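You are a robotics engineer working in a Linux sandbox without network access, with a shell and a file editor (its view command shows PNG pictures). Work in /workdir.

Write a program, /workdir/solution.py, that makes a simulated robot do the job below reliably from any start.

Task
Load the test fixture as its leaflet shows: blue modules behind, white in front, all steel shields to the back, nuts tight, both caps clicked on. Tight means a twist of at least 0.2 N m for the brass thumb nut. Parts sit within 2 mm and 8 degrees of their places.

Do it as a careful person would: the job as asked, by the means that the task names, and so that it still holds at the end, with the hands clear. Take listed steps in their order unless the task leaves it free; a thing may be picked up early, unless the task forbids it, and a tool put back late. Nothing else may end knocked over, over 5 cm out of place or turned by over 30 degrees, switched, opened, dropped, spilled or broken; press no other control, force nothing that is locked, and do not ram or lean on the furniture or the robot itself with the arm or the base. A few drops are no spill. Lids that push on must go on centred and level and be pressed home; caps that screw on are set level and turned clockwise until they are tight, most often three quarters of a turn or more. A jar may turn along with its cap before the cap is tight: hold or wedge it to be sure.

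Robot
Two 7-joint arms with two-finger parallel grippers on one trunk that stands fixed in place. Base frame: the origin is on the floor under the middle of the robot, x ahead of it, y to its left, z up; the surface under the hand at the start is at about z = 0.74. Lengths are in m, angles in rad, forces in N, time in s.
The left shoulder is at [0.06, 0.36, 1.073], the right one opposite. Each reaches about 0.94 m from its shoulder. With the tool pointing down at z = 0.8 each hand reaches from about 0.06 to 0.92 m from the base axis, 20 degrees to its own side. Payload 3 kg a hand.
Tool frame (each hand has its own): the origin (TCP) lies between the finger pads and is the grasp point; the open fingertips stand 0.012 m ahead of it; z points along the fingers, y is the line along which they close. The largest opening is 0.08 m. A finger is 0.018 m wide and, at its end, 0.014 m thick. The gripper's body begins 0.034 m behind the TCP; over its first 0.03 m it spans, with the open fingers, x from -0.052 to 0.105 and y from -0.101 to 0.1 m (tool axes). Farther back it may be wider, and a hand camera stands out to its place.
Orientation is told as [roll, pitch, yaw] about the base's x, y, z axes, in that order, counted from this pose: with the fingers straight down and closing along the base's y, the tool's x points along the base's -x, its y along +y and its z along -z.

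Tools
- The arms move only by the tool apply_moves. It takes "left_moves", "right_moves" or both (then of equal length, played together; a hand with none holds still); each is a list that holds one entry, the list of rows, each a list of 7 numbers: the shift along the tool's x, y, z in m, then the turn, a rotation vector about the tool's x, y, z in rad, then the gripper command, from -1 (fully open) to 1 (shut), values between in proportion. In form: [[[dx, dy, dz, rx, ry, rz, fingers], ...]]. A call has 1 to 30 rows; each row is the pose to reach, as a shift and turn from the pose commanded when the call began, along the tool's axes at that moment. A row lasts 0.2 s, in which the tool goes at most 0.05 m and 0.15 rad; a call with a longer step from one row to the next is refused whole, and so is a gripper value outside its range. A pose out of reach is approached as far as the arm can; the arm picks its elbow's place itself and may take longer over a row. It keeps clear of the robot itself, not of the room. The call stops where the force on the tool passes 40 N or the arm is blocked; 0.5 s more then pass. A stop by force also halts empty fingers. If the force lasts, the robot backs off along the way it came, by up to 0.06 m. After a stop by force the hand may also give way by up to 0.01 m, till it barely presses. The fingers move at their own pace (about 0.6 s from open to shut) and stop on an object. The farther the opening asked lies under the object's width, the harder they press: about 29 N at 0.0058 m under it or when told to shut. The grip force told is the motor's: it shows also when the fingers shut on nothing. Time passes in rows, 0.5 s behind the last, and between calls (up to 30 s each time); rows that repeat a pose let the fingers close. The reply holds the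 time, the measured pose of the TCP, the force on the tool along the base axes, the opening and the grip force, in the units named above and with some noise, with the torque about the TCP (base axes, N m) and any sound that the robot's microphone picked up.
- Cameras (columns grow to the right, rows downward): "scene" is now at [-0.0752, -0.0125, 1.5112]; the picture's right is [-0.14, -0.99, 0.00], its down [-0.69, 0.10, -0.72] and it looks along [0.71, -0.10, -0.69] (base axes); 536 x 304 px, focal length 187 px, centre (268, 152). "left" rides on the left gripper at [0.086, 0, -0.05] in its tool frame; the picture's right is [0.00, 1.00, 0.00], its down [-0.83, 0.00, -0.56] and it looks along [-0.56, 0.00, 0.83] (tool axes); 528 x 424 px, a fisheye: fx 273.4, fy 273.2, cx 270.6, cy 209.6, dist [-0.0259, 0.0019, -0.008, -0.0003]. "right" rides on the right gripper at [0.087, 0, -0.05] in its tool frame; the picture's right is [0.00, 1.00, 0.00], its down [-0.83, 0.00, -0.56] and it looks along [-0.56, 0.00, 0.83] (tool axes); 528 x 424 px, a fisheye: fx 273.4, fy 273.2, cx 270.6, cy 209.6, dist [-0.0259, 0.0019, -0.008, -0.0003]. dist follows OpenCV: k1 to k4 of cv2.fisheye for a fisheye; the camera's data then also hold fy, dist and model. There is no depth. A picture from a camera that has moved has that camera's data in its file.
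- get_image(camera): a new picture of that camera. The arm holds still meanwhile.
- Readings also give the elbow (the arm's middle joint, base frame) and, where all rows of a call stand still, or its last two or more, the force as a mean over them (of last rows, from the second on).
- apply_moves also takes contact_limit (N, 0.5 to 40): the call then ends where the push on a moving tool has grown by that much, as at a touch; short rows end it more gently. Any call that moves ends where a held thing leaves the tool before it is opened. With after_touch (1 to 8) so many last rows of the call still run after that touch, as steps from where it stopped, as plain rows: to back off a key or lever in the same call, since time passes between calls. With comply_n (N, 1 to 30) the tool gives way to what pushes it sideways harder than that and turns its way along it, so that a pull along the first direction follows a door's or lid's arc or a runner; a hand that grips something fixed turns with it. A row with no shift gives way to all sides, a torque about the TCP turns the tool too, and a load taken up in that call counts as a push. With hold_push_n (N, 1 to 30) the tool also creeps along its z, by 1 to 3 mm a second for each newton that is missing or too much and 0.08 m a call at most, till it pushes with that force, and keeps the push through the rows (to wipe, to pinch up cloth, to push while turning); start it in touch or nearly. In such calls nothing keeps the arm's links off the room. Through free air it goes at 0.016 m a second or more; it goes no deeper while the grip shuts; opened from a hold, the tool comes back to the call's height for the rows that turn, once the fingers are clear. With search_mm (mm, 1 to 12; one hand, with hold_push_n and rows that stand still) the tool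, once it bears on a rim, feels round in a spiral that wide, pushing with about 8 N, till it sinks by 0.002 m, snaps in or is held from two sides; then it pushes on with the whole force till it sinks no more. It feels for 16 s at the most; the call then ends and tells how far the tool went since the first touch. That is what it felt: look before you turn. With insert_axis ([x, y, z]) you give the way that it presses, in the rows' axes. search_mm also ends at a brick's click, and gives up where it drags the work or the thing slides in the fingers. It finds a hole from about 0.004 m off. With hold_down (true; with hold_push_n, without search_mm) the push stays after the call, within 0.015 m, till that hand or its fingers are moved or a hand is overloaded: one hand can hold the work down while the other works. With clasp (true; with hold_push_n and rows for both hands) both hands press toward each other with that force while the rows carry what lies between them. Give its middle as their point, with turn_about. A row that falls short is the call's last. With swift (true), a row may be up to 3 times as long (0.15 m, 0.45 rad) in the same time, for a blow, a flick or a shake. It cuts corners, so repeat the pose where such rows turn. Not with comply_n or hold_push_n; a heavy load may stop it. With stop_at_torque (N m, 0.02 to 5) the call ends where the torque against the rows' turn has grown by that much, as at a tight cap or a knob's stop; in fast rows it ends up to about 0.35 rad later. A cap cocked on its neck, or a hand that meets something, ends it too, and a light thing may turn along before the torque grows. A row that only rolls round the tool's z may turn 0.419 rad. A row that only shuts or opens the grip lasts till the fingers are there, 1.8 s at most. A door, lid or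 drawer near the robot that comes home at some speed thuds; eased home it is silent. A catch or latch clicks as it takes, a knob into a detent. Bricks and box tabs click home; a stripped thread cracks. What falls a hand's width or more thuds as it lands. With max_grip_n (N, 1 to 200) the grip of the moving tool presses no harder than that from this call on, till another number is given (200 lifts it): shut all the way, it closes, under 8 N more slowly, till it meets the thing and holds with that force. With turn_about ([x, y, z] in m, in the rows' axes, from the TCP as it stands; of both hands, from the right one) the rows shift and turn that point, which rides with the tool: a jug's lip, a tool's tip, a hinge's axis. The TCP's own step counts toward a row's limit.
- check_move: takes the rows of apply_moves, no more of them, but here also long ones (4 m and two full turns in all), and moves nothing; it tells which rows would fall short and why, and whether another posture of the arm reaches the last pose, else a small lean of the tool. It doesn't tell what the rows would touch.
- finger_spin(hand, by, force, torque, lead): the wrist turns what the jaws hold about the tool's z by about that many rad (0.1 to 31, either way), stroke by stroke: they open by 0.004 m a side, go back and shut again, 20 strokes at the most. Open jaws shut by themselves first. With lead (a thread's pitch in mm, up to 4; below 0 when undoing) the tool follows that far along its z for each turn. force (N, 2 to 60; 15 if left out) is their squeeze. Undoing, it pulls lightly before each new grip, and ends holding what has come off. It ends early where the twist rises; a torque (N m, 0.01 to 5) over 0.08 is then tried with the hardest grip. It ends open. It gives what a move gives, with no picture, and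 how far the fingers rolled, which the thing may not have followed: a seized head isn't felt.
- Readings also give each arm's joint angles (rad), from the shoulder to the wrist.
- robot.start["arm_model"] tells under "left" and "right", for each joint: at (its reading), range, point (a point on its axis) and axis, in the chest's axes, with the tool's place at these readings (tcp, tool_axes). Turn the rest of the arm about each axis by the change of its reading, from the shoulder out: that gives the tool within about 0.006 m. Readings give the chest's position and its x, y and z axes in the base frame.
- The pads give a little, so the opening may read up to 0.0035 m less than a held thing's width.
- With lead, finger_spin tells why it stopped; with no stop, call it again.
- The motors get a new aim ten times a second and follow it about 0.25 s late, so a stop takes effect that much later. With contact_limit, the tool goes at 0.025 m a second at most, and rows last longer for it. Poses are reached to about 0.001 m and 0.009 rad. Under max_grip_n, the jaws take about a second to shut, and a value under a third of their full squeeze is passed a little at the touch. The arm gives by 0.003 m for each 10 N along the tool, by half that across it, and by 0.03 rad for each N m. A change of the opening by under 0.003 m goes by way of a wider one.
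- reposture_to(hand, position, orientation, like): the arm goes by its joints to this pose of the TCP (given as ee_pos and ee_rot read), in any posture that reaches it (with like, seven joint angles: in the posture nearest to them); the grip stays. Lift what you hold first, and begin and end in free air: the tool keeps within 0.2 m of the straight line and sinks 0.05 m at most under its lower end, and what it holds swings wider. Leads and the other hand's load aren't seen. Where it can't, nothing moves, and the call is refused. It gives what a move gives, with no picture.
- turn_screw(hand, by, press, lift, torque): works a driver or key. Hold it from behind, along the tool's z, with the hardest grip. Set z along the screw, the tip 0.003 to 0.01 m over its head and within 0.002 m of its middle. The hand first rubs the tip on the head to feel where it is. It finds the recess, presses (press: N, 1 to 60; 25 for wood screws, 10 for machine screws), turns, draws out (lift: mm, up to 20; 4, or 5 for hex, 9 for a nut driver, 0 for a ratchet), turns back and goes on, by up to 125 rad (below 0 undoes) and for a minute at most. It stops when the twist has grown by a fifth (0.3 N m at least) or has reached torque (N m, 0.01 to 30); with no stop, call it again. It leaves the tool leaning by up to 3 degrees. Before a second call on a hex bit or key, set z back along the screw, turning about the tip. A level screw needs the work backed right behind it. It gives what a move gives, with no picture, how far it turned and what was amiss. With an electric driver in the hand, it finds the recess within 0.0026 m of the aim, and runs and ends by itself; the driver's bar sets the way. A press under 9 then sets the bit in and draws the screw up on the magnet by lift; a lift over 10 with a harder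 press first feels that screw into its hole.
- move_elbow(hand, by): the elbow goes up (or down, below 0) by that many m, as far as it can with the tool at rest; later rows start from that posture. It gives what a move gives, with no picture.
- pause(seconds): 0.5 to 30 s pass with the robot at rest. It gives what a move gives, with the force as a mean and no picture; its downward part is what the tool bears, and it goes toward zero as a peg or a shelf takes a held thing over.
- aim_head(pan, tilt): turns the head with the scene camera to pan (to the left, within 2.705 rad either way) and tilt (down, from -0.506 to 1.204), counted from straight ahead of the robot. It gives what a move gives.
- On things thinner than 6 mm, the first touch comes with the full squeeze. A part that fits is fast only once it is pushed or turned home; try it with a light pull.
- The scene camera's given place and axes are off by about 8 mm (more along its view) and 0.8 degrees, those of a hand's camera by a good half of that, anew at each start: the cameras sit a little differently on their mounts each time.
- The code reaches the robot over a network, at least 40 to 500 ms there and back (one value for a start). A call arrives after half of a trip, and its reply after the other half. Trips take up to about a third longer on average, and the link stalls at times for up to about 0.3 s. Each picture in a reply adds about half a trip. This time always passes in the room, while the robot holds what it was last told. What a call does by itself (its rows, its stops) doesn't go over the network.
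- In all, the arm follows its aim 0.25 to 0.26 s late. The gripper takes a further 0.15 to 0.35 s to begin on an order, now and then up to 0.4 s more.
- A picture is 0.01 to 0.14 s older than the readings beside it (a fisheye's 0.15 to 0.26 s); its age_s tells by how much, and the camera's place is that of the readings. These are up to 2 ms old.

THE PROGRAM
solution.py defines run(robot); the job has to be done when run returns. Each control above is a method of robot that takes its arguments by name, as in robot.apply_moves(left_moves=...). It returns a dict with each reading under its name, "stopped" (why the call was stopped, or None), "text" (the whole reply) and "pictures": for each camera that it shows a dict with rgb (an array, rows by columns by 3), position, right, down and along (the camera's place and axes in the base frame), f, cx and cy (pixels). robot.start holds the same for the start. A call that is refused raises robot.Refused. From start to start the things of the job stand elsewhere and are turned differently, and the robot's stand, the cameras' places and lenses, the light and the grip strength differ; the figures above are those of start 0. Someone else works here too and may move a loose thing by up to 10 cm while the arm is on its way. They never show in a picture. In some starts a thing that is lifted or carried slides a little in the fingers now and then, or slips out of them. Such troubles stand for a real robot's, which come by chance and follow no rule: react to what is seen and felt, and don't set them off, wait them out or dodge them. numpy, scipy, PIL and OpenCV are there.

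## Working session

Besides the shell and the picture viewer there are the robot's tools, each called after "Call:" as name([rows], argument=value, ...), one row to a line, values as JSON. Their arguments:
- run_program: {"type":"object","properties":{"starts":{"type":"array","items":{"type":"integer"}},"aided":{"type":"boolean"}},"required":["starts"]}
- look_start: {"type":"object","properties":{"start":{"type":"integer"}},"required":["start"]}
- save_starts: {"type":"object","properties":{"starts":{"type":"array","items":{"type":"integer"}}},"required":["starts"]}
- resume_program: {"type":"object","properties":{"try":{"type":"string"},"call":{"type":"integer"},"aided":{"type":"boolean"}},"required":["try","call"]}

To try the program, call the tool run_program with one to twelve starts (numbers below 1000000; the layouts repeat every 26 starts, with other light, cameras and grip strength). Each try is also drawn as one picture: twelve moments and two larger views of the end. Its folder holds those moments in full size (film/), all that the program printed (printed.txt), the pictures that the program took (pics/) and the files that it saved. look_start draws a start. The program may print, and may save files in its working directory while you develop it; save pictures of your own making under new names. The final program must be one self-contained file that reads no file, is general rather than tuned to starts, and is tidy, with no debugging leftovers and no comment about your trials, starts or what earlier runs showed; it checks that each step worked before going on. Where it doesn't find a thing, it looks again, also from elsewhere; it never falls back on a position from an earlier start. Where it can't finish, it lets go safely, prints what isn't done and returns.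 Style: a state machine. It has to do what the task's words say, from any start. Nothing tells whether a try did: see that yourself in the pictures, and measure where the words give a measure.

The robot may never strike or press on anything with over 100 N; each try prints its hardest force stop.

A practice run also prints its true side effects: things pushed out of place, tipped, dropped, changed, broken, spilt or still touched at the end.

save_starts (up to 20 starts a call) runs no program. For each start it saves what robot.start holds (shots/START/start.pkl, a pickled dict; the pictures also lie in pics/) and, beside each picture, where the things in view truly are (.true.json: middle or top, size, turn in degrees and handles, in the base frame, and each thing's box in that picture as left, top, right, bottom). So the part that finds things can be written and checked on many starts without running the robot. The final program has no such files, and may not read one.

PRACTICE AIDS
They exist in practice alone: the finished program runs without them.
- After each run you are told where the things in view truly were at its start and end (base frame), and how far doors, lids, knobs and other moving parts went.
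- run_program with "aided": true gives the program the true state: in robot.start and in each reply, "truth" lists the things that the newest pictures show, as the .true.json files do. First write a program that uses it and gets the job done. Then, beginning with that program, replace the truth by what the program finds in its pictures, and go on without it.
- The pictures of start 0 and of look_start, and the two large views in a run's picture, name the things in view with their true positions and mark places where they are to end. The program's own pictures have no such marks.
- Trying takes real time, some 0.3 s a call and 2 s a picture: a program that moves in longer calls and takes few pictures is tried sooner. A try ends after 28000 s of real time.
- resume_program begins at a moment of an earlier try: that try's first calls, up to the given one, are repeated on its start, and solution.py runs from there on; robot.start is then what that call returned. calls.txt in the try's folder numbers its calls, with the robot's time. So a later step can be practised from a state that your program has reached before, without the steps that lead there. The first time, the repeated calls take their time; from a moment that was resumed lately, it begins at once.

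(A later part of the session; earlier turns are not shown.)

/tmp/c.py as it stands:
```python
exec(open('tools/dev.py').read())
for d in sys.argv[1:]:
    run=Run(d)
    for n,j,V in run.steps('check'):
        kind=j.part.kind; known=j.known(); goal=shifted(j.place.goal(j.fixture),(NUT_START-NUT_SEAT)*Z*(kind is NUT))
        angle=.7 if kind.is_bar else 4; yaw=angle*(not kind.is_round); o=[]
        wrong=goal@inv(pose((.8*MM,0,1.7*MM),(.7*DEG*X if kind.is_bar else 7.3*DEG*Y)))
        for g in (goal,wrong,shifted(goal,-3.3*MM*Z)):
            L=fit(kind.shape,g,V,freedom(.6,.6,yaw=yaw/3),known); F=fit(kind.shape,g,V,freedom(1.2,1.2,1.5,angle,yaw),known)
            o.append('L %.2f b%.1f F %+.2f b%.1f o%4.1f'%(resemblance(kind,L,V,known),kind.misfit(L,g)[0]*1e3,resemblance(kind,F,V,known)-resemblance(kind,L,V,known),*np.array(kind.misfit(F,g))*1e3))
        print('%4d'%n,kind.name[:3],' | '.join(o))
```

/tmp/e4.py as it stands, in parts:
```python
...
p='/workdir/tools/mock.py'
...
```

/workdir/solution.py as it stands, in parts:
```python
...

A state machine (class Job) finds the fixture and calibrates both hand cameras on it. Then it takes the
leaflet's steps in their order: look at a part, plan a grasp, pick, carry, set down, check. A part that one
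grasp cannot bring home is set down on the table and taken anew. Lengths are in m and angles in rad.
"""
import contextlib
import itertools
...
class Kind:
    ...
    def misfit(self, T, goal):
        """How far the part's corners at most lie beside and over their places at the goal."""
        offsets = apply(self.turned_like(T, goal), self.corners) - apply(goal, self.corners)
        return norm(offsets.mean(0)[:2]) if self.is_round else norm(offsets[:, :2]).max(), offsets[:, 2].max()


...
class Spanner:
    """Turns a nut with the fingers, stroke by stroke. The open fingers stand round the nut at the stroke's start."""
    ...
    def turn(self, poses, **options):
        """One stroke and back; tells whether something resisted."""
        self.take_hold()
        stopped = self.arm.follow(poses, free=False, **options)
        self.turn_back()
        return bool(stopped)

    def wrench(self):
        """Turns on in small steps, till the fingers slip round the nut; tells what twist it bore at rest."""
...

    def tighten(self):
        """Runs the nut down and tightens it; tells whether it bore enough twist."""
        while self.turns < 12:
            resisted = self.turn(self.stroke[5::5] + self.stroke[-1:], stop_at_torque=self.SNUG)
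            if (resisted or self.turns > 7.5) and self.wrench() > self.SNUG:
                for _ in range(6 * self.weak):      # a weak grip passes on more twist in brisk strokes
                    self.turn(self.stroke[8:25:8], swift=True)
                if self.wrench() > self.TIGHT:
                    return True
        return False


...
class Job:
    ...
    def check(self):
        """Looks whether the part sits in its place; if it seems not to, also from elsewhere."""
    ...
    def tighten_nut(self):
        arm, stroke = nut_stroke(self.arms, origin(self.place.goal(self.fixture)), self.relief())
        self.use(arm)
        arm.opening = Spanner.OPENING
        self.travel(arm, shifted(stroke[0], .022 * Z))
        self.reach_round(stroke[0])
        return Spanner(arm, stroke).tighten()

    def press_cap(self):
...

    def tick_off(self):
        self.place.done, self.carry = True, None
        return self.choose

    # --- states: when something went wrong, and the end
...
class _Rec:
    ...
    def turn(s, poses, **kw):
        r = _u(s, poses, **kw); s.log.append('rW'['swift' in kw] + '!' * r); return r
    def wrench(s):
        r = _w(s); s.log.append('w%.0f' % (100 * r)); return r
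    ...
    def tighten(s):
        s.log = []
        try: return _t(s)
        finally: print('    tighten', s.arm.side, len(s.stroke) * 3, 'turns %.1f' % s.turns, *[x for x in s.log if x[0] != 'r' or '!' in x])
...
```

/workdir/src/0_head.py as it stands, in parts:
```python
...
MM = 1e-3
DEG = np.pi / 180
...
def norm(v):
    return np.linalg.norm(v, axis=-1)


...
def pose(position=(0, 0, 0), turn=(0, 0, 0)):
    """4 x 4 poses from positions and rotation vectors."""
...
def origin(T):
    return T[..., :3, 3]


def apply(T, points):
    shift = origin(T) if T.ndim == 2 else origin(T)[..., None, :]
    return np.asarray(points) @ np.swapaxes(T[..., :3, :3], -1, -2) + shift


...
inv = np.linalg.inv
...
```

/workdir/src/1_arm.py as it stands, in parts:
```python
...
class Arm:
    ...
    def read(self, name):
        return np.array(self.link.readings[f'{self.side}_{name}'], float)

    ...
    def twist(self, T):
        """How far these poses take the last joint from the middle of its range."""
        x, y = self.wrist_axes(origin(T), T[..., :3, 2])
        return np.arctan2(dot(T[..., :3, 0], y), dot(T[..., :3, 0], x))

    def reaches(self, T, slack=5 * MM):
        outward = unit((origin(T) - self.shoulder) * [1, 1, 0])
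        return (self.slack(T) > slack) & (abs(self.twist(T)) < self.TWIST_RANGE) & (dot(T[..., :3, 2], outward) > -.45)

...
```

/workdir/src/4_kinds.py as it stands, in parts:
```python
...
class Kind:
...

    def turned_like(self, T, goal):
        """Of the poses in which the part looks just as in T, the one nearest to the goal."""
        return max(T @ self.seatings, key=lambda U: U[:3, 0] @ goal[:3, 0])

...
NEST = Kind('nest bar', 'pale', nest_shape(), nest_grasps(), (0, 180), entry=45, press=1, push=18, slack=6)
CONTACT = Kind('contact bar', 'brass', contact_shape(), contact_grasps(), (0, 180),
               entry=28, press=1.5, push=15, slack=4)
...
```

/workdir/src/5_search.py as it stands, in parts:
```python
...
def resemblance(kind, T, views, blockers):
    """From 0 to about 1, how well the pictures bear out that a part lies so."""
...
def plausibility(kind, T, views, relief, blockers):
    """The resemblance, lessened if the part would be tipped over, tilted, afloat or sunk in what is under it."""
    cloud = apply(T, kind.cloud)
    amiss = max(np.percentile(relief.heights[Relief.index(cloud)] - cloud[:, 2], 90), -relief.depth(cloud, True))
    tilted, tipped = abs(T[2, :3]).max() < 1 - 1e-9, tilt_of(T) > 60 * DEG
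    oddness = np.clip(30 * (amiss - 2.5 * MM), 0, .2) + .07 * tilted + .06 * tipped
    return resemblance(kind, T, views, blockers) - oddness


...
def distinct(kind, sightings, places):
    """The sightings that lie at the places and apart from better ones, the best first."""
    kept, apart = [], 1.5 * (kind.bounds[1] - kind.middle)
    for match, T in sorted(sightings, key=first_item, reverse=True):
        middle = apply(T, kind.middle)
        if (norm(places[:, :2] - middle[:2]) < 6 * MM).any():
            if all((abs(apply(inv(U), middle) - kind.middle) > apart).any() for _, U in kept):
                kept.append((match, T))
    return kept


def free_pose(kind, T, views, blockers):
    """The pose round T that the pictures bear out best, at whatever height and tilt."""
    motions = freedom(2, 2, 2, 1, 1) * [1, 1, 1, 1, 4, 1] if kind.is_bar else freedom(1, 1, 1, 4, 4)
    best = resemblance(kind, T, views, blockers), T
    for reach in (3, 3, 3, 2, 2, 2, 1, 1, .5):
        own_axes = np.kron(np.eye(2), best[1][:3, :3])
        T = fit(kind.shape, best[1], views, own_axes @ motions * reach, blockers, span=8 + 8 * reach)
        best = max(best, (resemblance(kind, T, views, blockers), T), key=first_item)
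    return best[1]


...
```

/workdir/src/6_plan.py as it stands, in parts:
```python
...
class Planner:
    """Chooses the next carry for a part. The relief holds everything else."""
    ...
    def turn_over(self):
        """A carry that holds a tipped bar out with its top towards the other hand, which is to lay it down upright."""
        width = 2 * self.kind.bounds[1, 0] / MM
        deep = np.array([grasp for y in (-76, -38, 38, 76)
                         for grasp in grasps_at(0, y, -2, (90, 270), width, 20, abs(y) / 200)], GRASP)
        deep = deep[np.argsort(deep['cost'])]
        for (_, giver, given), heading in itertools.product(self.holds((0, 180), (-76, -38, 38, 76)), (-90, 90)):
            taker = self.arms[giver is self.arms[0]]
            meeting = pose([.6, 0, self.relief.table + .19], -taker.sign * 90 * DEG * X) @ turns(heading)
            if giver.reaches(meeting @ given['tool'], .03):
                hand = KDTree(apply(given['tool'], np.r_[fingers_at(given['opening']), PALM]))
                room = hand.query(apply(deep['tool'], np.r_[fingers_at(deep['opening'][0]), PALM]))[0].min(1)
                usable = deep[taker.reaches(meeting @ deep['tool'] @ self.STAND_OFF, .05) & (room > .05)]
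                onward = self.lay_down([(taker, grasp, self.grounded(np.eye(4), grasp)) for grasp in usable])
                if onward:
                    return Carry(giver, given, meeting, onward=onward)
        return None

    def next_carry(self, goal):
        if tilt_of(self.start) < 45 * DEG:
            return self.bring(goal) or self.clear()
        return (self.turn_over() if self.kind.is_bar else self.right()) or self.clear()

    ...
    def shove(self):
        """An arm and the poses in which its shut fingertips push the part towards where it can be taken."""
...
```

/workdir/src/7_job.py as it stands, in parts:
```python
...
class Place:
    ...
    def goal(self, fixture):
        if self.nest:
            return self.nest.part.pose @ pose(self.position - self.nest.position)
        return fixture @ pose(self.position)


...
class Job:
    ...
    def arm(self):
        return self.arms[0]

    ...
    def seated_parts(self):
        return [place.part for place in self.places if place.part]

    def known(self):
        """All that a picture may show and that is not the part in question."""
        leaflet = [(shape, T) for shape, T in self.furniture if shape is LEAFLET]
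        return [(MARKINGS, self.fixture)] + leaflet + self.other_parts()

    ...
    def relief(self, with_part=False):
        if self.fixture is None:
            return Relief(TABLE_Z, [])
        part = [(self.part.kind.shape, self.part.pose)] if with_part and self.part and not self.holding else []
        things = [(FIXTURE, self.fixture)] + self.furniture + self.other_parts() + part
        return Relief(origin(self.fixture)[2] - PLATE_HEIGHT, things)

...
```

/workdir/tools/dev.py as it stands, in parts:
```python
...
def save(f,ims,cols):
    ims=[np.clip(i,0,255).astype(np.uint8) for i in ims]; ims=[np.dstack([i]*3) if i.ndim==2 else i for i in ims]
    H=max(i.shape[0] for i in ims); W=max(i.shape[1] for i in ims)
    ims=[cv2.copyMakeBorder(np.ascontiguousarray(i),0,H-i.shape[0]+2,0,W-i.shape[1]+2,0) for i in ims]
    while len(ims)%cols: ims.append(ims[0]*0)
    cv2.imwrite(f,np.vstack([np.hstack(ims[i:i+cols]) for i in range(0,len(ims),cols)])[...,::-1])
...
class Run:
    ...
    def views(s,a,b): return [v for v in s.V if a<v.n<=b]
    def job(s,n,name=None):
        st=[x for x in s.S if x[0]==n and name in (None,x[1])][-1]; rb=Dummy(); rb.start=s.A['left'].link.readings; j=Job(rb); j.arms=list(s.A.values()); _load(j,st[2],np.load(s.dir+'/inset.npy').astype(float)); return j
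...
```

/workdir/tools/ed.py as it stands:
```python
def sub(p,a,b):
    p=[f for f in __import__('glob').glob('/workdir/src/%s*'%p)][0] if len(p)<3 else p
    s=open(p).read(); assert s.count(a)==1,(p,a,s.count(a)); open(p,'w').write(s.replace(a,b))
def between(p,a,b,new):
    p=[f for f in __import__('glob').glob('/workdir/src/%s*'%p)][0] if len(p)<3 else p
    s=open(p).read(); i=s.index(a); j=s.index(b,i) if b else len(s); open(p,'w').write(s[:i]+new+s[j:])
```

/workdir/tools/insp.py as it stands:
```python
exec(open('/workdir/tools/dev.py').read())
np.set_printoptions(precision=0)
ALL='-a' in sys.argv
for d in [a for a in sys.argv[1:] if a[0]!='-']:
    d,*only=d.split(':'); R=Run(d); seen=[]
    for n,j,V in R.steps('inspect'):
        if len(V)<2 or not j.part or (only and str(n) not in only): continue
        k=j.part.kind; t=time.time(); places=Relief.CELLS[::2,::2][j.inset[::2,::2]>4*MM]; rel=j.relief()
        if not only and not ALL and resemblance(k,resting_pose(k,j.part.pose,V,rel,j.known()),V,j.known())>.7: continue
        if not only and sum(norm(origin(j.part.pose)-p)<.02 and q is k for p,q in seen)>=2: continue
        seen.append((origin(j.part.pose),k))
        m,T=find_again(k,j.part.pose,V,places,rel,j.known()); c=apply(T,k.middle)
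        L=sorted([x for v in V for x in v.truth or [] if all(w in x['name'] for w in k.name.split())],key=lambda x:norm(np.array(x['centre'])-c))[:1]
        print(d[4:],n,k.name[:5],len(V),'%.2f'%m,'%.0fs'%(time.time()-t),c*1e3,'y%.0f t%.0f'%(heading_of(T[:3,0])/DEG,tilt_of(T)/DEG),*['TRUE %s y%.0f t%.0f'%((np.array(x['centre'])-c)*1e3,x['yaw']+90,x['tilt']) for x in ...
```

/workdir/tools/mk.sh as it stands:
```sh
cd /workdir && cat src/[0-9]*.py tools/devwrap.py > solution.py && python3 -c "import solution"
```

```bash
cd /workdir; cat tools/dev.py; cat tools/vi.py; cat tools/c.py
```

```text
import glob,pickle,sys,os,time
for _f in sorted(glob.glob('/workdir/src/[0-9]*.py')): exec(compile(open(_f).read(),_f,'exec'))
np.set_printoptions(precision=2,suppress=True,linewidth=200)
def replies(d):
    if not os.path.isdir(d): d=sorted(glob.glob('/workdir/runs/%s*'%d))[-1] if not os.path.isdir('/workdir/runs/'+d) else '/workdir/runs/'+d
    f=open(d+'/replies.pkl','rb'); out=[]
    while True:
        try: out.append(pickle.load(f))
        except Exception: return out
class Dummy: pass
def views_of(d):
    R=replies(d); rb=Dummy(); rb.start=R[0][2]; link=Link(rb); arms={s:Arm(link,s) for s in('left','right')}; V=[]
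    for i,(n,kw,r) in enumerate(R):
        if n=='get_image':
            v=View(r['pictures'][kw['camera']],arms[kw['camera']]); v.truth=r.get('truth'); v.n=i; v.raw=r['pictures'][kw['camera']]['rgb']; V.append(v)
        elif n!='check_move': link.readings=r
    return V,arms
def save(f,ims,cols):
    ims=[np.clip(i,0,255).astype(np.uint8) for i in ims]; ims=[np.dstack([i]*3) if i.ndim==2 else i for i in ims]
    H=max(i.shape[0] for i in ims); W=max(i.shape[1] for i in ims)
    ims=[cv2.copyMakeBorder(np.ascontiguousarray(i),0,H-i.shape[0]+2,0,W-i.shape[1]+2,0) for i in ims]
    while len(ims)%cols: ims.append(ims[0]*0)
    cv2.imwrite(f,np.vstack([np.hstack(ims[i:i+cols]) for i in range(0,len(ims),cols)])[...,::-1])
def crop(v,centre,half=50,sc=3,pts=(),text='',halfy=None):
    halfy=halfy or half; c=v.project(np.asarray(centre)); M=np.array([[-sc,0,sc*(half+c[0])],[0,-sc,sc*(halfy+c[1])]],float)
    im=cv2.warpAffine(np.asarray(v.raw),M,(int(2*half*sc),int(2*halfy*sc)),flags=cv2.INTER_CUBIC); im=(255*(im/255.)**.75).astype(np.uint8)
    for P,col in zip(pts,[(255,0,255),(0,255,255),(255,255,0),(255,0,0)]*9):
        for u in v.project(P)@M[:,:2].T+M[:,2]: cv2.circle(im,(int(round(u[0])),int(round(u[1]))),1,col,-1)
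    cv2.putText(im,text,(3,12),0,.42,(255,255,0)); return im
exec(open('/workdir/tools/devwrap.py').read().split('def _wrap')[0]); np.set_printoptions(precision=2)
def states(d):
    f=open(sorted(glob.glob('/workdir/runs/%s*'%d))[0]+'/states.pkl','rb'); out=[]
    while True:
        try: out.append(pickle.load(f))
        except Exception: return out
class Run:
    def __init__(s,d):
        s.dir=sorted(glob.glob('/workdir/runs/%s*'%d))[0]; s.V,s.A=views_of(s.dir); s.S=states(d)
        for side,mount,bal,*_ in s.S[-1][2]['arms']: s.A[side].mount,s.A[side].balance=mount,bal
        s.F=s.S[-1][2]['fixture']
    def views(s,a,b): return [v for v in s.V if a<v.n<=b]
    def job(s,n,name=None):
        st=[x for x in s.S if x[0]==n and name in (None,x[1])][-1]; rb=Dummy(); rb.start=s.A['left'].link.readings; j=Job(rb); j.arms=list(s.A.values()); _load(j,st[2],np.load(s.dir+'/inset.npy').astype(float)); return j
    def steps(s,name):
        for a,b in zip(s.S,s.S[1:]+[(1e9,)]):
            if a[1]==name: yield a[0],s.job(a[0],name),s.views(a[0],b[0])
def overlay(kind,T,v,c=None,h=None,text='',size=130):
    c=apply(T,kind.middle) if c is None else c; h=(h or 7)/norm(v.eye-c); e=Edges(kind.shape,T,v,3); return crop(v,c,h,size/h,[apply(T,e.points)],halfy=h*.75,text=text)
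exec(open('/workdir/tools/dev.py').read())
np.set_printoptions(precision=1); ims=[]
for d in sys.argv[1:]:
    d,*only=d.split(':'); R=Run(d)
    for n,j,V in R.steps('inspect'):
        if str(n) not in only or not V: continue
        k=j.part.kind; places=Relief.CELLS[::2,::2][j.inset[::2,::2]>4*MM]; rel=j.relief()
        m,T=find_again(k,j.part.pose,V,places,rel,j.known()); U=resting_pose(k,T,V,rel,j.known())
        for W in (T,): print(d,n,apply(W,k.middle)*1e3,'y%.1f t%.1f'%(heading_of(W[:3,0])/DEG,tilt_of(W)/DEG),'edge',[round(edge_support(k.shape,W,[v],j.known()),2) for v in V],'col %.2f'%colour_support(k.shape,W,V,j.known()))
        ims+=[overlay(k,T,v,h=36 if k.is_bar else 6,text='%s %d %.2f'%(d[9:],n,m),size=130) for v in V[-4:]]
save('/workdir/view/a.png',ims,4)
exec(open('/workdir/tools/dev.py').read())
R=replies(sys.argv[1]); rb=Dummy(); rb.start=R[0][2]; link=Link(rb); A={s:Arm(link,s) for s in('left','right')}
for i,(nm,kw,r) in enumerate(R):
    if nm!='apply_moves': continue
    s='left' if 'left_moves' in kw else 'right'; a=A[s]; T0=a.pose; t0=link.readings['time_s']; link.readings=r
    if int(sys.argv[2])<=i<=int(sys.argv[3]):
        rows=np.array(kw[s+'_moves'][0]); G=T0@pose(rows[-1,:3],rows[-1,3:6]); np.set_printoptions(precision=1)
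        print(i,s[0],len(rows),'dt%.1f'%(r['time_s']-t0),origin(a.pose)*1e3,np.round(a.read('ee_rot')/DEG),'err',motion_between(G,a.pose)*1e3,'slack %.0f tw %.0f'%(a.slack(G)*1e3,a.twist(G)/DEG),'q',a.read('joint angles').round(2).tolist(),'F',a.force,'w%.1f'%(a.width*1e3),(r['stopped'] or '')[28:70])
```

```bash
cd /workdir; cat > /tmp/e.py <<'EOF'
exec(open('/workdir/tools/ed.py').read())
sub('6',"""            if giver.reaches(meeting @ given['tool'], .03):
""","""            tool = meeting @ given['tool']
            if tool[2, 2] < -np.cos(40 * DEG) and giver.reaches(tool, .03):
""")
sub('5','''    """The resemblance, lessened if the part would be tipped over, tilted, afloat or sunk in what is under it."""
    cloud = apply(T, kind.cloud)
''','''    """The resemblance, lessened if the part would be tipped over, tilted, afloat or sunk in what is under it."""
    if any(shape is kind.shape and kind.coincides(T, U, .7) for shape, U in blockers):
        return 0.
    cloud = apply(T, kind.cloud)
''')
between('5',"    kept, apart = [], 1.5","def free_pose","""    kept = []
    for match, T in sorted(sightings, key=first_item, reverse=True):
        at_places = (norm(places[:, :2] - apply(T, kind.middle)[:2]) < 6 * MM).any()
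        if at_places and not any(kind.coincides(T, U, 1.5) for _, U in kept):
            kept.append((match, T))
    return kept


""")
sub('4',"""    def turned_like(self""",'''    def coincides(self, T, U, share):
        """Whether the part's middle at T lies within this share of its bounds at U."""
        return (abs(apply(inv(U) @ T, self.middle) - self.middle) < share * (self.bounds[1] - self.middle)).all()

    def turned_like(self''')
EOF
python3 /tmp/e.py; python3 tools/insp.py 039_start72:101:132:186; python3 - <<'EOF'
exec(open('/workdir/tools/dev.py').read())
R=Run('039_start72'); V=R.views(101,115)
print([(v.n,[(t['centre'],t['yaw'],t['tilt']) for t in v.truth if 'nest' in t['name']]) for v in V][:1])
j=R.job(101,'inspect'); print(j.part.pose)
save('/workdir/view/a.png',[v.raw for v in V[:4]],2)
EOF
```

```text
start72 101 nest  6 0.50 80s [796. -64. 771.] y3 t90 TRUE [-1. -0.  0.] y3 t90
start72 132 nest  4 0.46 56s [795. -63. 771.] y3 t90 TRUE [-0. -1.  0.] y3 t90
start72 186 nest  4 0.45 57s [796. -63. 771.] y3 t90 TRUE [-1. -1.  0.] y3 t90
[(103, [([0.795, -0.064, 0.771], -87.0, 90), ([0.849, -0.05, 0.763], -90.0, 0)])]
[[-1.   -0.    0.    0.78]
 [ 0.   -1.   -0.   -0.05]
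 [ 0.   -0.    1.    0.75]
 [ 0.    0.    0.    1.  ]]
```

View /workdir/view/a.png

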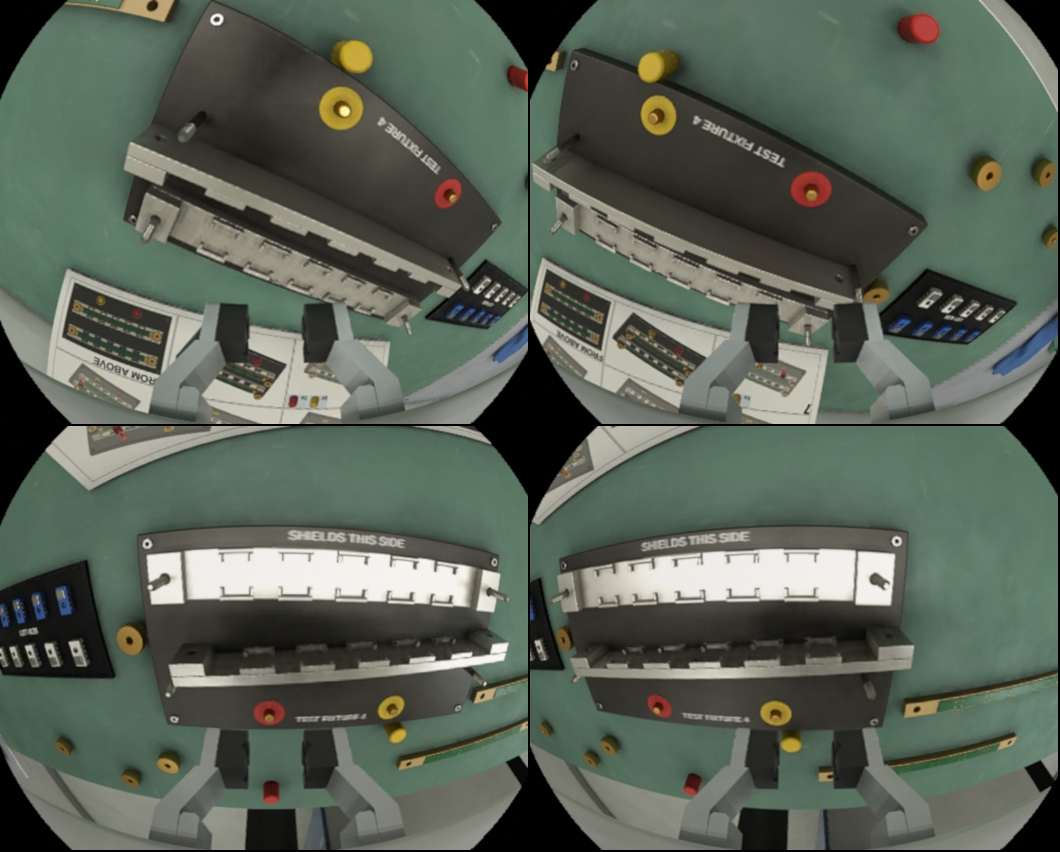

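```bash
cd /workdir; cat > /tmp/t.py <<'EOF'
exec(open('/workdir/tools/dev.py').read())
np.set_printoptions(precision=2)
def show(j,tag):
    t=time.time(); P=Planner(j.arms,j.relief(),j.inset,j.part); c=P.next_carry(j.place.goal(j.fixture))
    if c is None:
        try: a,p=P.shove(); print(tag,'shove',a.side,origin(p[0]),origin(p[-1]))
        except Trouble as e: print(tag,e)
    else: print(tag,c.arm.side,'over' if c.onward else 'clear','z pick',(j.part.pose@c.grasp)[:3,2],'z end',(c.target@c.grasp)[:3,2],'tw %.0f %.0f'%(c.arm.twist(j.part.pose@c.grasp)/DEG,c.arm.twist(c.target@c.grasp)/DEG),'%.1fs'%(time.time()-t))
R=Run('039_start72'); j=R.job(101,'inspect'); V=R.views(101,115)
for rest in NEST.rests[1:2]:
    for yaw in (3,183):
        j.part.pose=pose([.795,-.064,.754],yaw*DEG*Z)@rest; print(round(resemblance(NEST,j.part.pose,V,j.known()),2)); show(j,'72')
R=Run('039_start75')
for n in (630,733,751): show(R.job(n,'plan'),'75 %d'%n)
j=R.job(733,'plan'); j.parts=[p for p in j.parts if p is j.part or p in j.seated_parts()]
for kind in (CONTACT,NEST):
  j.part.kind=kind
  for ri in (1,2):
    for pos in ((.65,-.35),(.8,-.38),(.62,0)):
        for yaw in (0,60,180,240):
            if pos[1]==0 and yaw%180: continue
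            j.part.pose=pose([*pos,.74],yaw*DEG*Z)@kind.rests[ri]; show(j,'%s r%d %s %d'%(kind.name[:4],ri,pos,yaw))
EOF
python3 /tmp/t.py
```

```text
0.48
72 right over z pick [-0.    0.09 -1.  ] z end [-0.09  0.   -1.  ] tw -31 -104 0.6s
0.2
72 right over z pick [-0.02  0.34 -0.94] z end [ 0.34 -0.   -0.94] tw 145 -93 1.1s
75 630 right over z pick [-0.    0.34 -0.94] z end [-0.33  0.4  -0.85] tw -38 -122 0.3s
75 733 right over z pick [-0.  0. -1.] z end [ 0.  0. -1.] tw -35 -104 0.4s
75 751 right over z pick [-0.  0. -1.] z end [ 0.  0. -1.] tw -34 -104 0.2s
cont r1 (0.65, -0.35) 0 right over z pick [ 0.  0. -1.] z end [ 0.  0. -1.] tw -48 -103 0.3s
cont r1 (0.65, -0.35) 60 right over z pick [-0.  0. -1.] z end [ 0.  0. -1.] tw -106 -103 0.6s
cont r1 (0.65, -0.35) 180 right over z pick [-0.   -0.34 -0.94] z end [-0.34  0.   -0.94] tw -29 73 0.6s
cont r1 (0.65, -0.35) 240 right over z pick [ 0. -0. -1.] z end [ 0.  0. -1.] tw 78 -103 0.4s
cont r1 (0.8, -0.38) 0 right over z pick [ 0.  0. -1.] z end [ 0.  0. -1.] tw -49 -103 0.3s
cont r1 (0.8, -0.38) 60 right over z pick [ 0.08 -0.04 -1.  ] z end [ 0.09 -0.   -1.  ] tw -106 -101 0.7s
cont r1 (0.8, -0.38) 180 right over z pick [-0.   -0.34 -0.94] z end [-0.34  0.   -0.94] tw -33 73 0.5s
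cont r1 (0.8, -0.38) 240 right over z pick [ 0. -0. -1.] z end [ 0.  0. -1.] tw 75 -103 0.3s
cont r1 (0.62, 0) 0 left over z pick [-0. -0. -1.] z end [ 0.  0. -1.] tw 15 103 0.3s
cont r1 (0.62, 0) 180 right over z pick [-0.   -0.34 -0.94] z end [-0.34  0.   -0.94] tw -2 73 1.1s
cont r2 (0.65, -0.35) 0 right clear z pick [ 0.  0. -1.] z end [ 0.  0. -1.] tw -44 -14 0.3s
cont r2 (0.65, -0.35) 60 right clear z pick [ 0. -0. -1.] z end [ 0.  0. -1.] tw 76 -14 0.3s
cont r2 (0.65, -0.35) 180 right clear z pick [ 0.  0. -1.] z end [ 0.  0. -1.] tw -44 -14 0.4s
cont r2 (0.65, -0.35) 240 right clear z pick [ 0. -0. -1.] z end [ 0.  0. -1.] tw 76 -14 0.3s
cont r2 (0.8, -0.38) 0 right clear z pick [ 0.  0. -1.] z end [ 0.  0. -1.] tw -47 13 0.4s
cont r2 (0.8, -0.38) 60 right clear z pick [ 0. -0. -1.] z end [ 0.  0. -1.] tw 73 13 0.5s
cont r2 (0.8, -0.38) 180 right clear z pick [ 0.  0. -1.] z end [ 0.  0. -1.] tw -47 13 0.5s
cont r2 (0.8, -0.38) 240 right clear z pick [ 0. -0. -1.] z end [ 0.  0. -1.] tw 73 13 0.4s
cont r2 (0.62, 0) 0 right clear z pick [ 0.  0. -1.] z end [ 0.  0. -1.] tw -12 -13 0.5s
cont r2 (0.62, 0) 180 left clear z pick [-0. -0. -1.] z end [-0. -0. -1.] tw 12 13 0.4s
nest r1 (0.65, -0.35) 0 right over z pick [ 0.  0. -1.] z end [ 0.  0. -1.] tw -48 -103 0.4s
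nest r1 (0.65, -0.35) 60 right over z pick [-0.  0. -1.] z end [ 0.  0. -1.] tw -106 -103 0.9s
nest r1 (0.65, -0.35) 180 right over z pick [-0.   -0.34 -0.94] z end [-0.34  0.   -0.94] tw -29 73 0.8s
nest r1 (0.65, -0.35) 240 right over z pick [ 0. -0. -1.] z end [ 0.  0. -1.] tw 78 -103 0.5s
nest r1 (0.8, -0.38) 0 right over z pick [ 0.  0. -1.] z end [ 0.  0. -1.] tw -49 -103 0.4s
nest r1 (0.8, -0.38) 60 right over z pick [ 0.08 -0.04 -1.  ] z end [ 0.09 -0.   -1.  ] tw -107 -101 0.8s
nest r1 (0.8, -0.38) 180 right over z pick [-0.   -0.34 -0.94] z end [-0.34  0.   -0.94] tw -33 73 0.8s
nest r1 (0.8, -0.38) 240 right over z pick [ 0. -0. -1.] z end [ 0.  0. -1.] tw 75 -103 0.4s
nest r1 (0.62, 0) 0 right over z pick [ 0.  0. -1.] z end [ 0.  0. -1.] tw -15 -103 0.5s
nest r1 (0.62, 0) 180 right over z pick [-0.   -0.34 -0.94] z end [-0.34  0.   -0.94] tw -2 73 1.3s
nest r2 (0.65, -0.35) 0 right clear z pick [ 0.  0. -1.] z end [ 0.  0. -1.] tw -44 -14 0.5s
nest r2 (0.65, -0.35) 60 right clear z pick [ 0. -0. -1.] z end [ 0.  0. -1.] tw 76 -14 0.5s
nest r2 (0.65, -0.35) 180 right clear z pick [ 0.  0. -1.] z end [ 0.  0. -1.] tw -44 -14 0.5s
nest r2 (0.65, -0.35) 240 right clear z pick [ 0. -0. -1.] z end [ 0.  0. -1.] tw 76 -14 0.5s
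nest r2 (0.8, -0.38) 0 right clear z pick [ 0.  0. -1.] z end [ 0.  0. -1.] tw -47 13 0.5s
nest r2 (0.8, -0.38) 60 right clear z pick [ 0. -0. -1.] z end [ 0.  0. -1.] tw 73 13 0.5s
nest r2 (0.8, -0.38) 180 right clear z pick [ 0.  0. -1.] z end [ 0.  0. -1.] tw -47 13 0.5s
nest r2 (0.8, -0.38) 240 right clear z pick [ 0. -0. -1.] z end [ 0.  0. -1.] tw 73 13 0.5s
nest r2 (0.62, 0) 0 right clear z pick [ 0.  0. -1.] z end [ 0.  0. -1.] tw -12 -13 0.5s
nest r2 (0.62, 0) 180 left clear z pick [-0. -0. -1.] z end [-0. -0. -1.] tw 12 13 0.5s
```

```bash
cd /workdir; cat > /tmp/e.py <<'EOF'
exec(open('/workdir/tools/ed.py').read())
sub('6',"""            if tool[2, 2] < -np.cos(40 * DEG) and giver.reaches(tool, .03):
""","""            if tool[2, 2] < .05 and giver.reaches(tool, .03):      # an arm that points up would meet the table
""")
EOF
python3 /tmp/e.py; python3 /tmp/t.py | grep -v ' r1 .*over' | cut -c1-110; grep -h 'over head\|hand_over' runs/03[0-9]*/log.txt | cut -c1-140 | head -50
```

```text
0.48
72 right over z pick [-0.    0.09 -1.  ] z end [-0.09  0.   -1.  ] tw -31 -104 0.5s
0.2
72 right over z pick [-0.02  0.34 -0.94] z end [ 0.34 -0.   -0.94] tw 145 -93 1.2s
75 630 right over z pick [-0.    0.34 -0.94] z end [-0.33  0.4  -0.85] tw -38 -122 0.3s
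75 733 right over z pick [-0.  0. -1.] z end [ 0.  0. -1.] tw -35 -104 0.3s
75 751 right over z pick [-0.  0. -1.] z end [ 0.  0. -1.] tw -34 -104 0.4s
cont r2 (0.65, -0.35) 0 right over z pick [ 0.  0. -1.] z end [0. 1. 0.] tw -40 28 0.3s
cont r2 (0.65, -0.35) 60 right over z pick [ 0. -0. -1.] z end [0. 1. 0.] tw 74 28 0.3s
cont r2 (0.65, -0.35) 180 right over z pick [ 0.  0. -1.] z end [0. 1. 0.] tw -40 28 0.3s
cont r2 (0.65, -0.35) 240 right over z pick [ 0. -0. -1.] z end [0. 1. 0.] tw 74 28 0.3s
cont r2 (0.8, -0.38) 0 right over z pick [ 0.  0. -1.] z end [0. 1. 0.] tw -44 28 0.3s
cont r2 (0.8, -0.38) 60 right over z pick [ 0. -0. -1.] z end [0. 1. 0.] tw 75 28 0.3s
cont r2 (0.8, -0.38) 180 right over z pick [ 0.  0. -1.] z end [0. 1. 0.] tw -44 28 0.3s
cont r2 (0.8, -0.38) 240 right over z pick [ 0. -0. -1.] z end [0. 1. 0.] tw 75 28 0.3s
cont r2 (0.62, 0) 0 left over z pick [-0. -0. -1.] z end [ 0. -1.  0.] tw 10 -28 0.3s
cont r2 (0.62, 0) 180 left over z pick [-0. -0. -1.] z end [ 0. -1.  0.] tw 10 -28 0.3s
nest r2 (0.65, -0.35) 0 right over z pick [ 0.  0. -1.] z end [0. 1. 0.] tw -40 28 0.4s
nest r2 (0.65, -0.35) 60 right over z pick [ 0. -0. -1.] z end [0. 1. 0.] tw 74 28 0.4s
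nest r2 (0.65, -0.35) 180 right over z pick [ 0.  0. -1.] z end [0. 1. 0.] tw -40 28 0.4s
nest r2 (0.65, -0.35) 240 right over z pick [ 0. -0. -1.] z end [0. 1. 0.] tw 74 28 0.4s
nest r2 (0.8, -0.38) 0 right over z pick [ 0.  0. -1.] z end [0. 1. 0.] tw -44 28 0.5s
nest r2 (0.8, -0.38) 60 right over z pick [ 0. -0. -1.] z end [0. 1. 0.] tw 75 28 0.4s
nest r2 (0.8, -0.38) 180 right over z pick [ 0.  0. -1.] z end [0. 1. 0.] tw -44 28 0.4s
nest r2 (0.8, -0.38) 240 right over z pick [ 0. -0. -1.] z end [0. 1. 0.] tw 75 28 0.4s
nest r2 (0.62, 0) 0 left over z pick [-0. -0. -1.] z end [ 0. -1.  0.] tw 10 -28 0.4s
nest r2 (0.62, 0) 180 left over z pick [-0. -0. -1.] z end [ 0. -1.  0.] tw 10 -28 0.4s
  #134-134 t392 c0 plan right over head 89 z [-0.1 -2.7] at [  0.  -37.5  -4.3] -> [620.   0.] -45
  #175-175 t564 c0 plan right over head -270 z [-0.2 12.4] at [  0.  -37.4  -5.9] -> [620.   0.] -45
  #181-190 t627 c1 hand_over at [620.    6.7 928.8] yaw -84.1 tilt 88.4 TRUE[-0.   0.3  1.2] y-90 t90
  #507-507 t1270 c1 plan right over head 74 z [73.5  5.5] at [-4.2 75.9  6.6] -> [620.   0.] 45
  #512-519 t1316 c1 hand_over at [620.3   1.6 925.4] yaw -102.3 tilt 109.6 TRUE[-0.3  1.4  0.6] y269 t106
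  #531-531 t1348 c1 plan right over head 74 z [ 70.5 -19.3] at [-7.6 37.4  5.3] -> [620.   0.] 45
  #536-545 t1397 c1 hand_over at [617.8   4.4 926.3] yaw -160.3 tilt 91.5 TRUE[3.2 1.6 0.7] y-90 t88
  #497-497 t1105 c0 plan right over head 86 z [nan  0.] at [ -6.  -38.    5.6] -> [600.   0.] 45
  #502-512 t1160 c1 hand_over at [599.9   5.6 929.2] yaw -86.7 tilt 94.4
  #537-537 t1482 c0 plan right over head -267 z [0. 0.] at [ -0. -38.  -4.] -> [600.   0.] -45
  #543-552 t1520 c1 hand_over at [599.7   3.6 929. ] yaw 91.5 tilt 96.3 TRUE[-17.7   0.4   1. ] y-90 t90
  #191-191 t645 c1 plan right over head 59 z [84.2 -4.9] at [ -4.6 -37.7   5.4] -> [600.   0.] 45
  #197-207 t716 c1 hand_over at [599.7   9.4 933.2] yaw 130.6 tilt 87.3 TRUE[-0.7  0.6  0.8] y270 t87
  #596-596 t1606 c0 plan right over head 83 z [89.7  0. ] at [ -6.  -38.    5.6] -> [600.   0.] 45
  #602-612 t1650 c1 hand_over at [600.1   3.7 928.4] yaw -88.0 tilt 94.8 TRUE[-1.1  1.3  0.6] y90 t90
  #630-630 t2041 c0 plan right over head -270 z [58.6 19.5] at [-10.3 -37.9   0.5] -> [600.   0.] -45
  #733-733 t2456 c0 plan right over head -269 z [89.7  0. ] at [ -6.  -76.    5.6] -> [600.   0.] -45
  #751-751 t2509 c0 plan right over head -270 z [70. 20.] at [ -8.4 -76.    5.6] -> [600.   0.] -45
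  #797-797 t2704 c0 plan right over head -270 z [89.7  0. ] at [ -6.  -76.    5.6] -> [600.   0.] -45
  #815-815 t2784 c0 plan right over head 90 z [70. 20.] at [ -8.4 -76.    5.6] -> [600.   0.] -45
  #834-834 t2870 c0 plan right over head 90 z [64.3 -0.1] at [ -4.3 -76.    3.3] -> [600.   0.] -45
  #879-879 t3066 c0 plan right over head 90 z [89.7  0. ] at [ -6.  -76.    5.6] -> [600.   0.] -45
  #897-897 t3145 c0 plan right over head 89 z [70. 20.] at [ -8.4 -76.    5.6] -> [600.   0.] -45
  #916-916 t3230 c0 plan right over head 89 z [ 70. -20.] at [ -8.4 -76.    5.6] -> [600.   0.] 45
  #921-931 t3304 c1 hand_over at [599.9   4.9 928.7] yaw -90.7 tilt 92.4 TRUE[-0.9  1.1  0.3] y90 t90
```

```bash
cd /workdir; for s in 70 71 73 74 75; do echo $s $(grep -m1 -o ' g [0-9]*' runs/039_start$s/log.txt) $(grep tighten runs/039_start$s/log.txt); done; grep -il 'crack' runs/0*/log.txt; for d in runs/038*; do echo $d $(grep -m1 -o ' g [0-9]*' $d/log.txt) $(grep tighten $d/log.txt | awk '{print $NF}'); done; cat tools/ends.py; head -c 1500 runs/039_start70/calls.txt; ls runs/039_start70 runs/039_start70/film; du -sh runs; df -h . | tail -1
```

```text
70 g 24 tighten left 87 turns 7.5 r! w37 W W W W W W w26
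71 g 42 tighten left 87 turns 6.2 r! w48 w46
73 g 21 tighten left 87 turns 7.7 r! w24 W W W W W W w26
74 g 44 tighten left 87 turns 6.3 r! w38 w39
75 g 21 tighten left 87 turns 9.3 r! w24 W W W W W W w22 r! w24 W W W W W W w23
runs/038_start130 g 41 w40 w48 w40 w52
runs/038_start131 g 24 w23 w31 w28 w29
runs/038_start132 g 34 w38 w34 w36 w36
runs/038_start133 g 32 w45 w37 w36 w46
runs/038_start134 g 30 w38 w43 w38 w34
runs/038_start135 g 39 w36 w39 w44 w40
runs/038_start136 g 39 w44 w36 w39 w42
runs/038_start137 g 35 w36 w40 w38 w42
runs/038_start138 g 22 w25 w22 w22 w24
runs/038_start139 g 23 w24 w26 w24 w23
runs/038_start140 g 32 w26 w38 w33 w32
runs/038_start154 g 35 w35 w43 w37 w34
import sys,glob,re,cv2,numpy as np
ims=[]
for d in sorted(glob.glob('/workdir/runs/%s*'%sys.argv[1])):
    im=cv2.imread(d+'/film.png'); H,W=im.shape[:2]
    if len(sys.argv)>2: x0,y0,x1,y1=map(int,sys.argv[2:6]); c=im[y0:y1,x0:x1].copy(); c=cv2.resize(c,None,fx=380/c.shape[1],fy=380/c.shape[1],interpolation=cv2.INTER_CUBIC); cv2.putText(c,d[-3:],(3,16),0,.6,(0,255,255),2); ims.append(c)
    try: L=open(d+'/log.txt').read().split('\n')
    except OSError: continue
    print(d[-3:],(W,H),*[re.search('over=(\S+)',a).group(1) for a,b in zip(L,L[1:]) if re.search('(nut|cap) done',b)])
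if ims:
    while len(ims)%4: ims.append(ims[0]*0)
    cv2.imwrite('/workdir/view/a.png',np.vstack([np.hstack(ims[i:i+4]) for i in range(0,len(ims),4)]))
1 2.6 s reposture_to
2 5.4 s reposture_to
3 9.8 s apply_moves
4 10.0 s get_image
5 13.0 s apply_moves
6 13.1 s get_image
7 16.7 s apply_moves
8 16.8 s get_image
9 19.6 s apply_moves
10 19.8 s get_image
11 24.6 s apply_moves
12 28.7 s apply_moves
13 28.9 s get_image
14 31.8 s apply_moves
15 32.0 s get_image
16 35.5 s apply_moves
17 35.7 s get_image
18 38.5 s apply_moves
19 38.6 s get_image
20 50.9 s apply_moves
21 51.1 s get_image
22 54.9 s apply_moves
23 55.1 s get_image
24 58.0 s apply_moves
25 58.1 s get_image
26 62.2 s apply_moves
27 62.3 s get_image
28 66.6 s apply_moves
29 66.7 s get_image
30 71.0 s apply_moves
31 71.2 s get_image
32 74.7 s apply_moves
33 74.9 s get_image
34 81.7 s apply_moves
35 83.4 s apply_moves
36 89.2 s apply_moves
37 89.4 s get_image
38 93.2 s apply_moves
39 93.4 s get_image
40 96.2 s apply_moves
41 96.4 s get_image
42 100.5 s apply_moves
43 100.6 s get_image
44 104.9 s apply_moves
45 105.1 s get_image
46 109.3 s apply_moves
47 109.5 s get_image
48 113.1 s apply_moves
49 113.3 s get_image
50 121.8 s apply_moves
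51 122.0 s get_image
52 125.0 s apply_moves
53 125.2 s get_image
54 128.9 s apply_moves
55 129.1 s get_image
56 131.9 s apply_moves
57 132.1 s get_image
58 137.1 s apply_moves
59 140.5 s apply_moves
60 140.6 s get_image
61 143.7 s apply_moves
62 143.9 s get_image
63 147.5 s apply_moves
64 147.7 s get_image
65 150.6 s apply_moves
66 150.7 s get_image
67 165.8 s apply_moves
68 165.9 s get_image
69 169.0 s apply_moves
70 169.2 s get_image
71 17runs/039_start70:
calls.txt
film
film.png
inset.npy
log.txt
pics
printed.txt
replies.pkl
solution.py
states.pkl

runs/039_start70/film:
00_0s.png
01_58s.png
02_122s.png
03_211s.png
04_332s.png
05_517s.png
06_814s.png
07_1064s.png
08_1310s.png
09_1640s.png
10_2019s.png
11_2373s.png
14G	runs
/dev/vda        252G   16G   66G  20% /
```

```bash
cd /workdir; cat > /tmp/e.py <<'EOF'
exec(open('/workdir/tools/ed.py').read())
between('6',"    def tighten(self):",None,'''    def tighten(self):
        """Runs the nut down and tightens it; tells what twist it bore in the end."""
        twist = 0.
        while twist <= self.TIGHT and self.turns < 12:
            resisted = self.turn(self.stroke[5::5] + self.stroke[-1:], stop_at_torque=self.SNUG)
            if (resisted or self.turns > 7.5) and self.wrench() > self.SNUG:
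                for _ in range(6 * self.weak):      # a weak grip passes on more twist in brisk strokes
                    self.turn(self.stroke[8:25:8], swift=True)
                twist = self.wrench()
        return twist
''')
sub('7',"""        return Spanner(arm, stroke).tighten()
""","""        twist = Spanner(arm, stroke).tighten()
        print(f'{self.place.name}: bears a twist of {twist:.2f} N m')
        return twist > Spanner.TIGHT
""")
sub('7',"""    def tick_off(self):
""","""    def tick_off(self):
        off = np.hypot(*self.part.kind.misfit(self.part.pose, self.place.goal(self.fixture)))
        print(f'{self.place.name}: sits within {off / MM:.1f} mm of its place')
""")
between('0','A state machine','"""\nimport',"""A state machine (class Job) finds the fixture and calibrates both hand cameras on it. Then it takes the
leaflet's steps in their order: look at a part, plan a grasp, pick, carry, insert, make fast, check. A part that
one grasp cannot bring home is set down on the table and taken anew; one that has tipped over is righted first.
Whenever a step goes wrong, the machine looks again and plans afresh. Lengths are in m and angles in rad.
""")
EOF
python3 /tmp/e.py; sh tools/mk.sh && timeout 500 python3 tools/mock.py 2>&1 | tail -5; grep -v '^  ' /tmp/mock/log.txt | tail -12 | cut -c1-200; grep -c Traceback /tmp/mock/log.txt;  timeout 400 python3 tools/mock.py 0.1 2>&1 | tail -5;  grep -v '^  ' /tmp/mock/log.txt | tail -4 | cut -c1-200; grep -c Traceback /tmp/mock/log.txt
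cat src/[0-9]*.py > solution.py; python3 -c "import solution"; tail -5 solution.py; awk 'length>120' solution.py | wc -l; grep -n 'open(\|pickle\|truth' solution.py; rm -rf /tmp/src_040; cp -r src /tmp/src_040
```

```text
front right thumb nut: bears a twist of 0.40 N m
front right thumb nut: sits within 0.0 mm of its place
front right thumb nut done
front left thumb nut: bears a twist of 0.40 N m
front left thumb nut: sits within 0.0 mm of its place
front left thumb nut done
left red cap: sits within 0.0 mm of its place
left red cap done
right yellow cap: sits within 0.0 mm of its place
right yellow cap done
Not done: left red cap, right yellow cap.
cpu 68 calls 819
0
right yellow cap: sits within 0.0 mm of its place
right yellow cap done
Not done: left red cap, right yellow cap.
cpu 72 calls 924
0
        print(f'Not done: {", ".join(waiting)}.' if waiting else 'The fixture is loaded.')


def run(robot):
    Job(robot).run()
0
```

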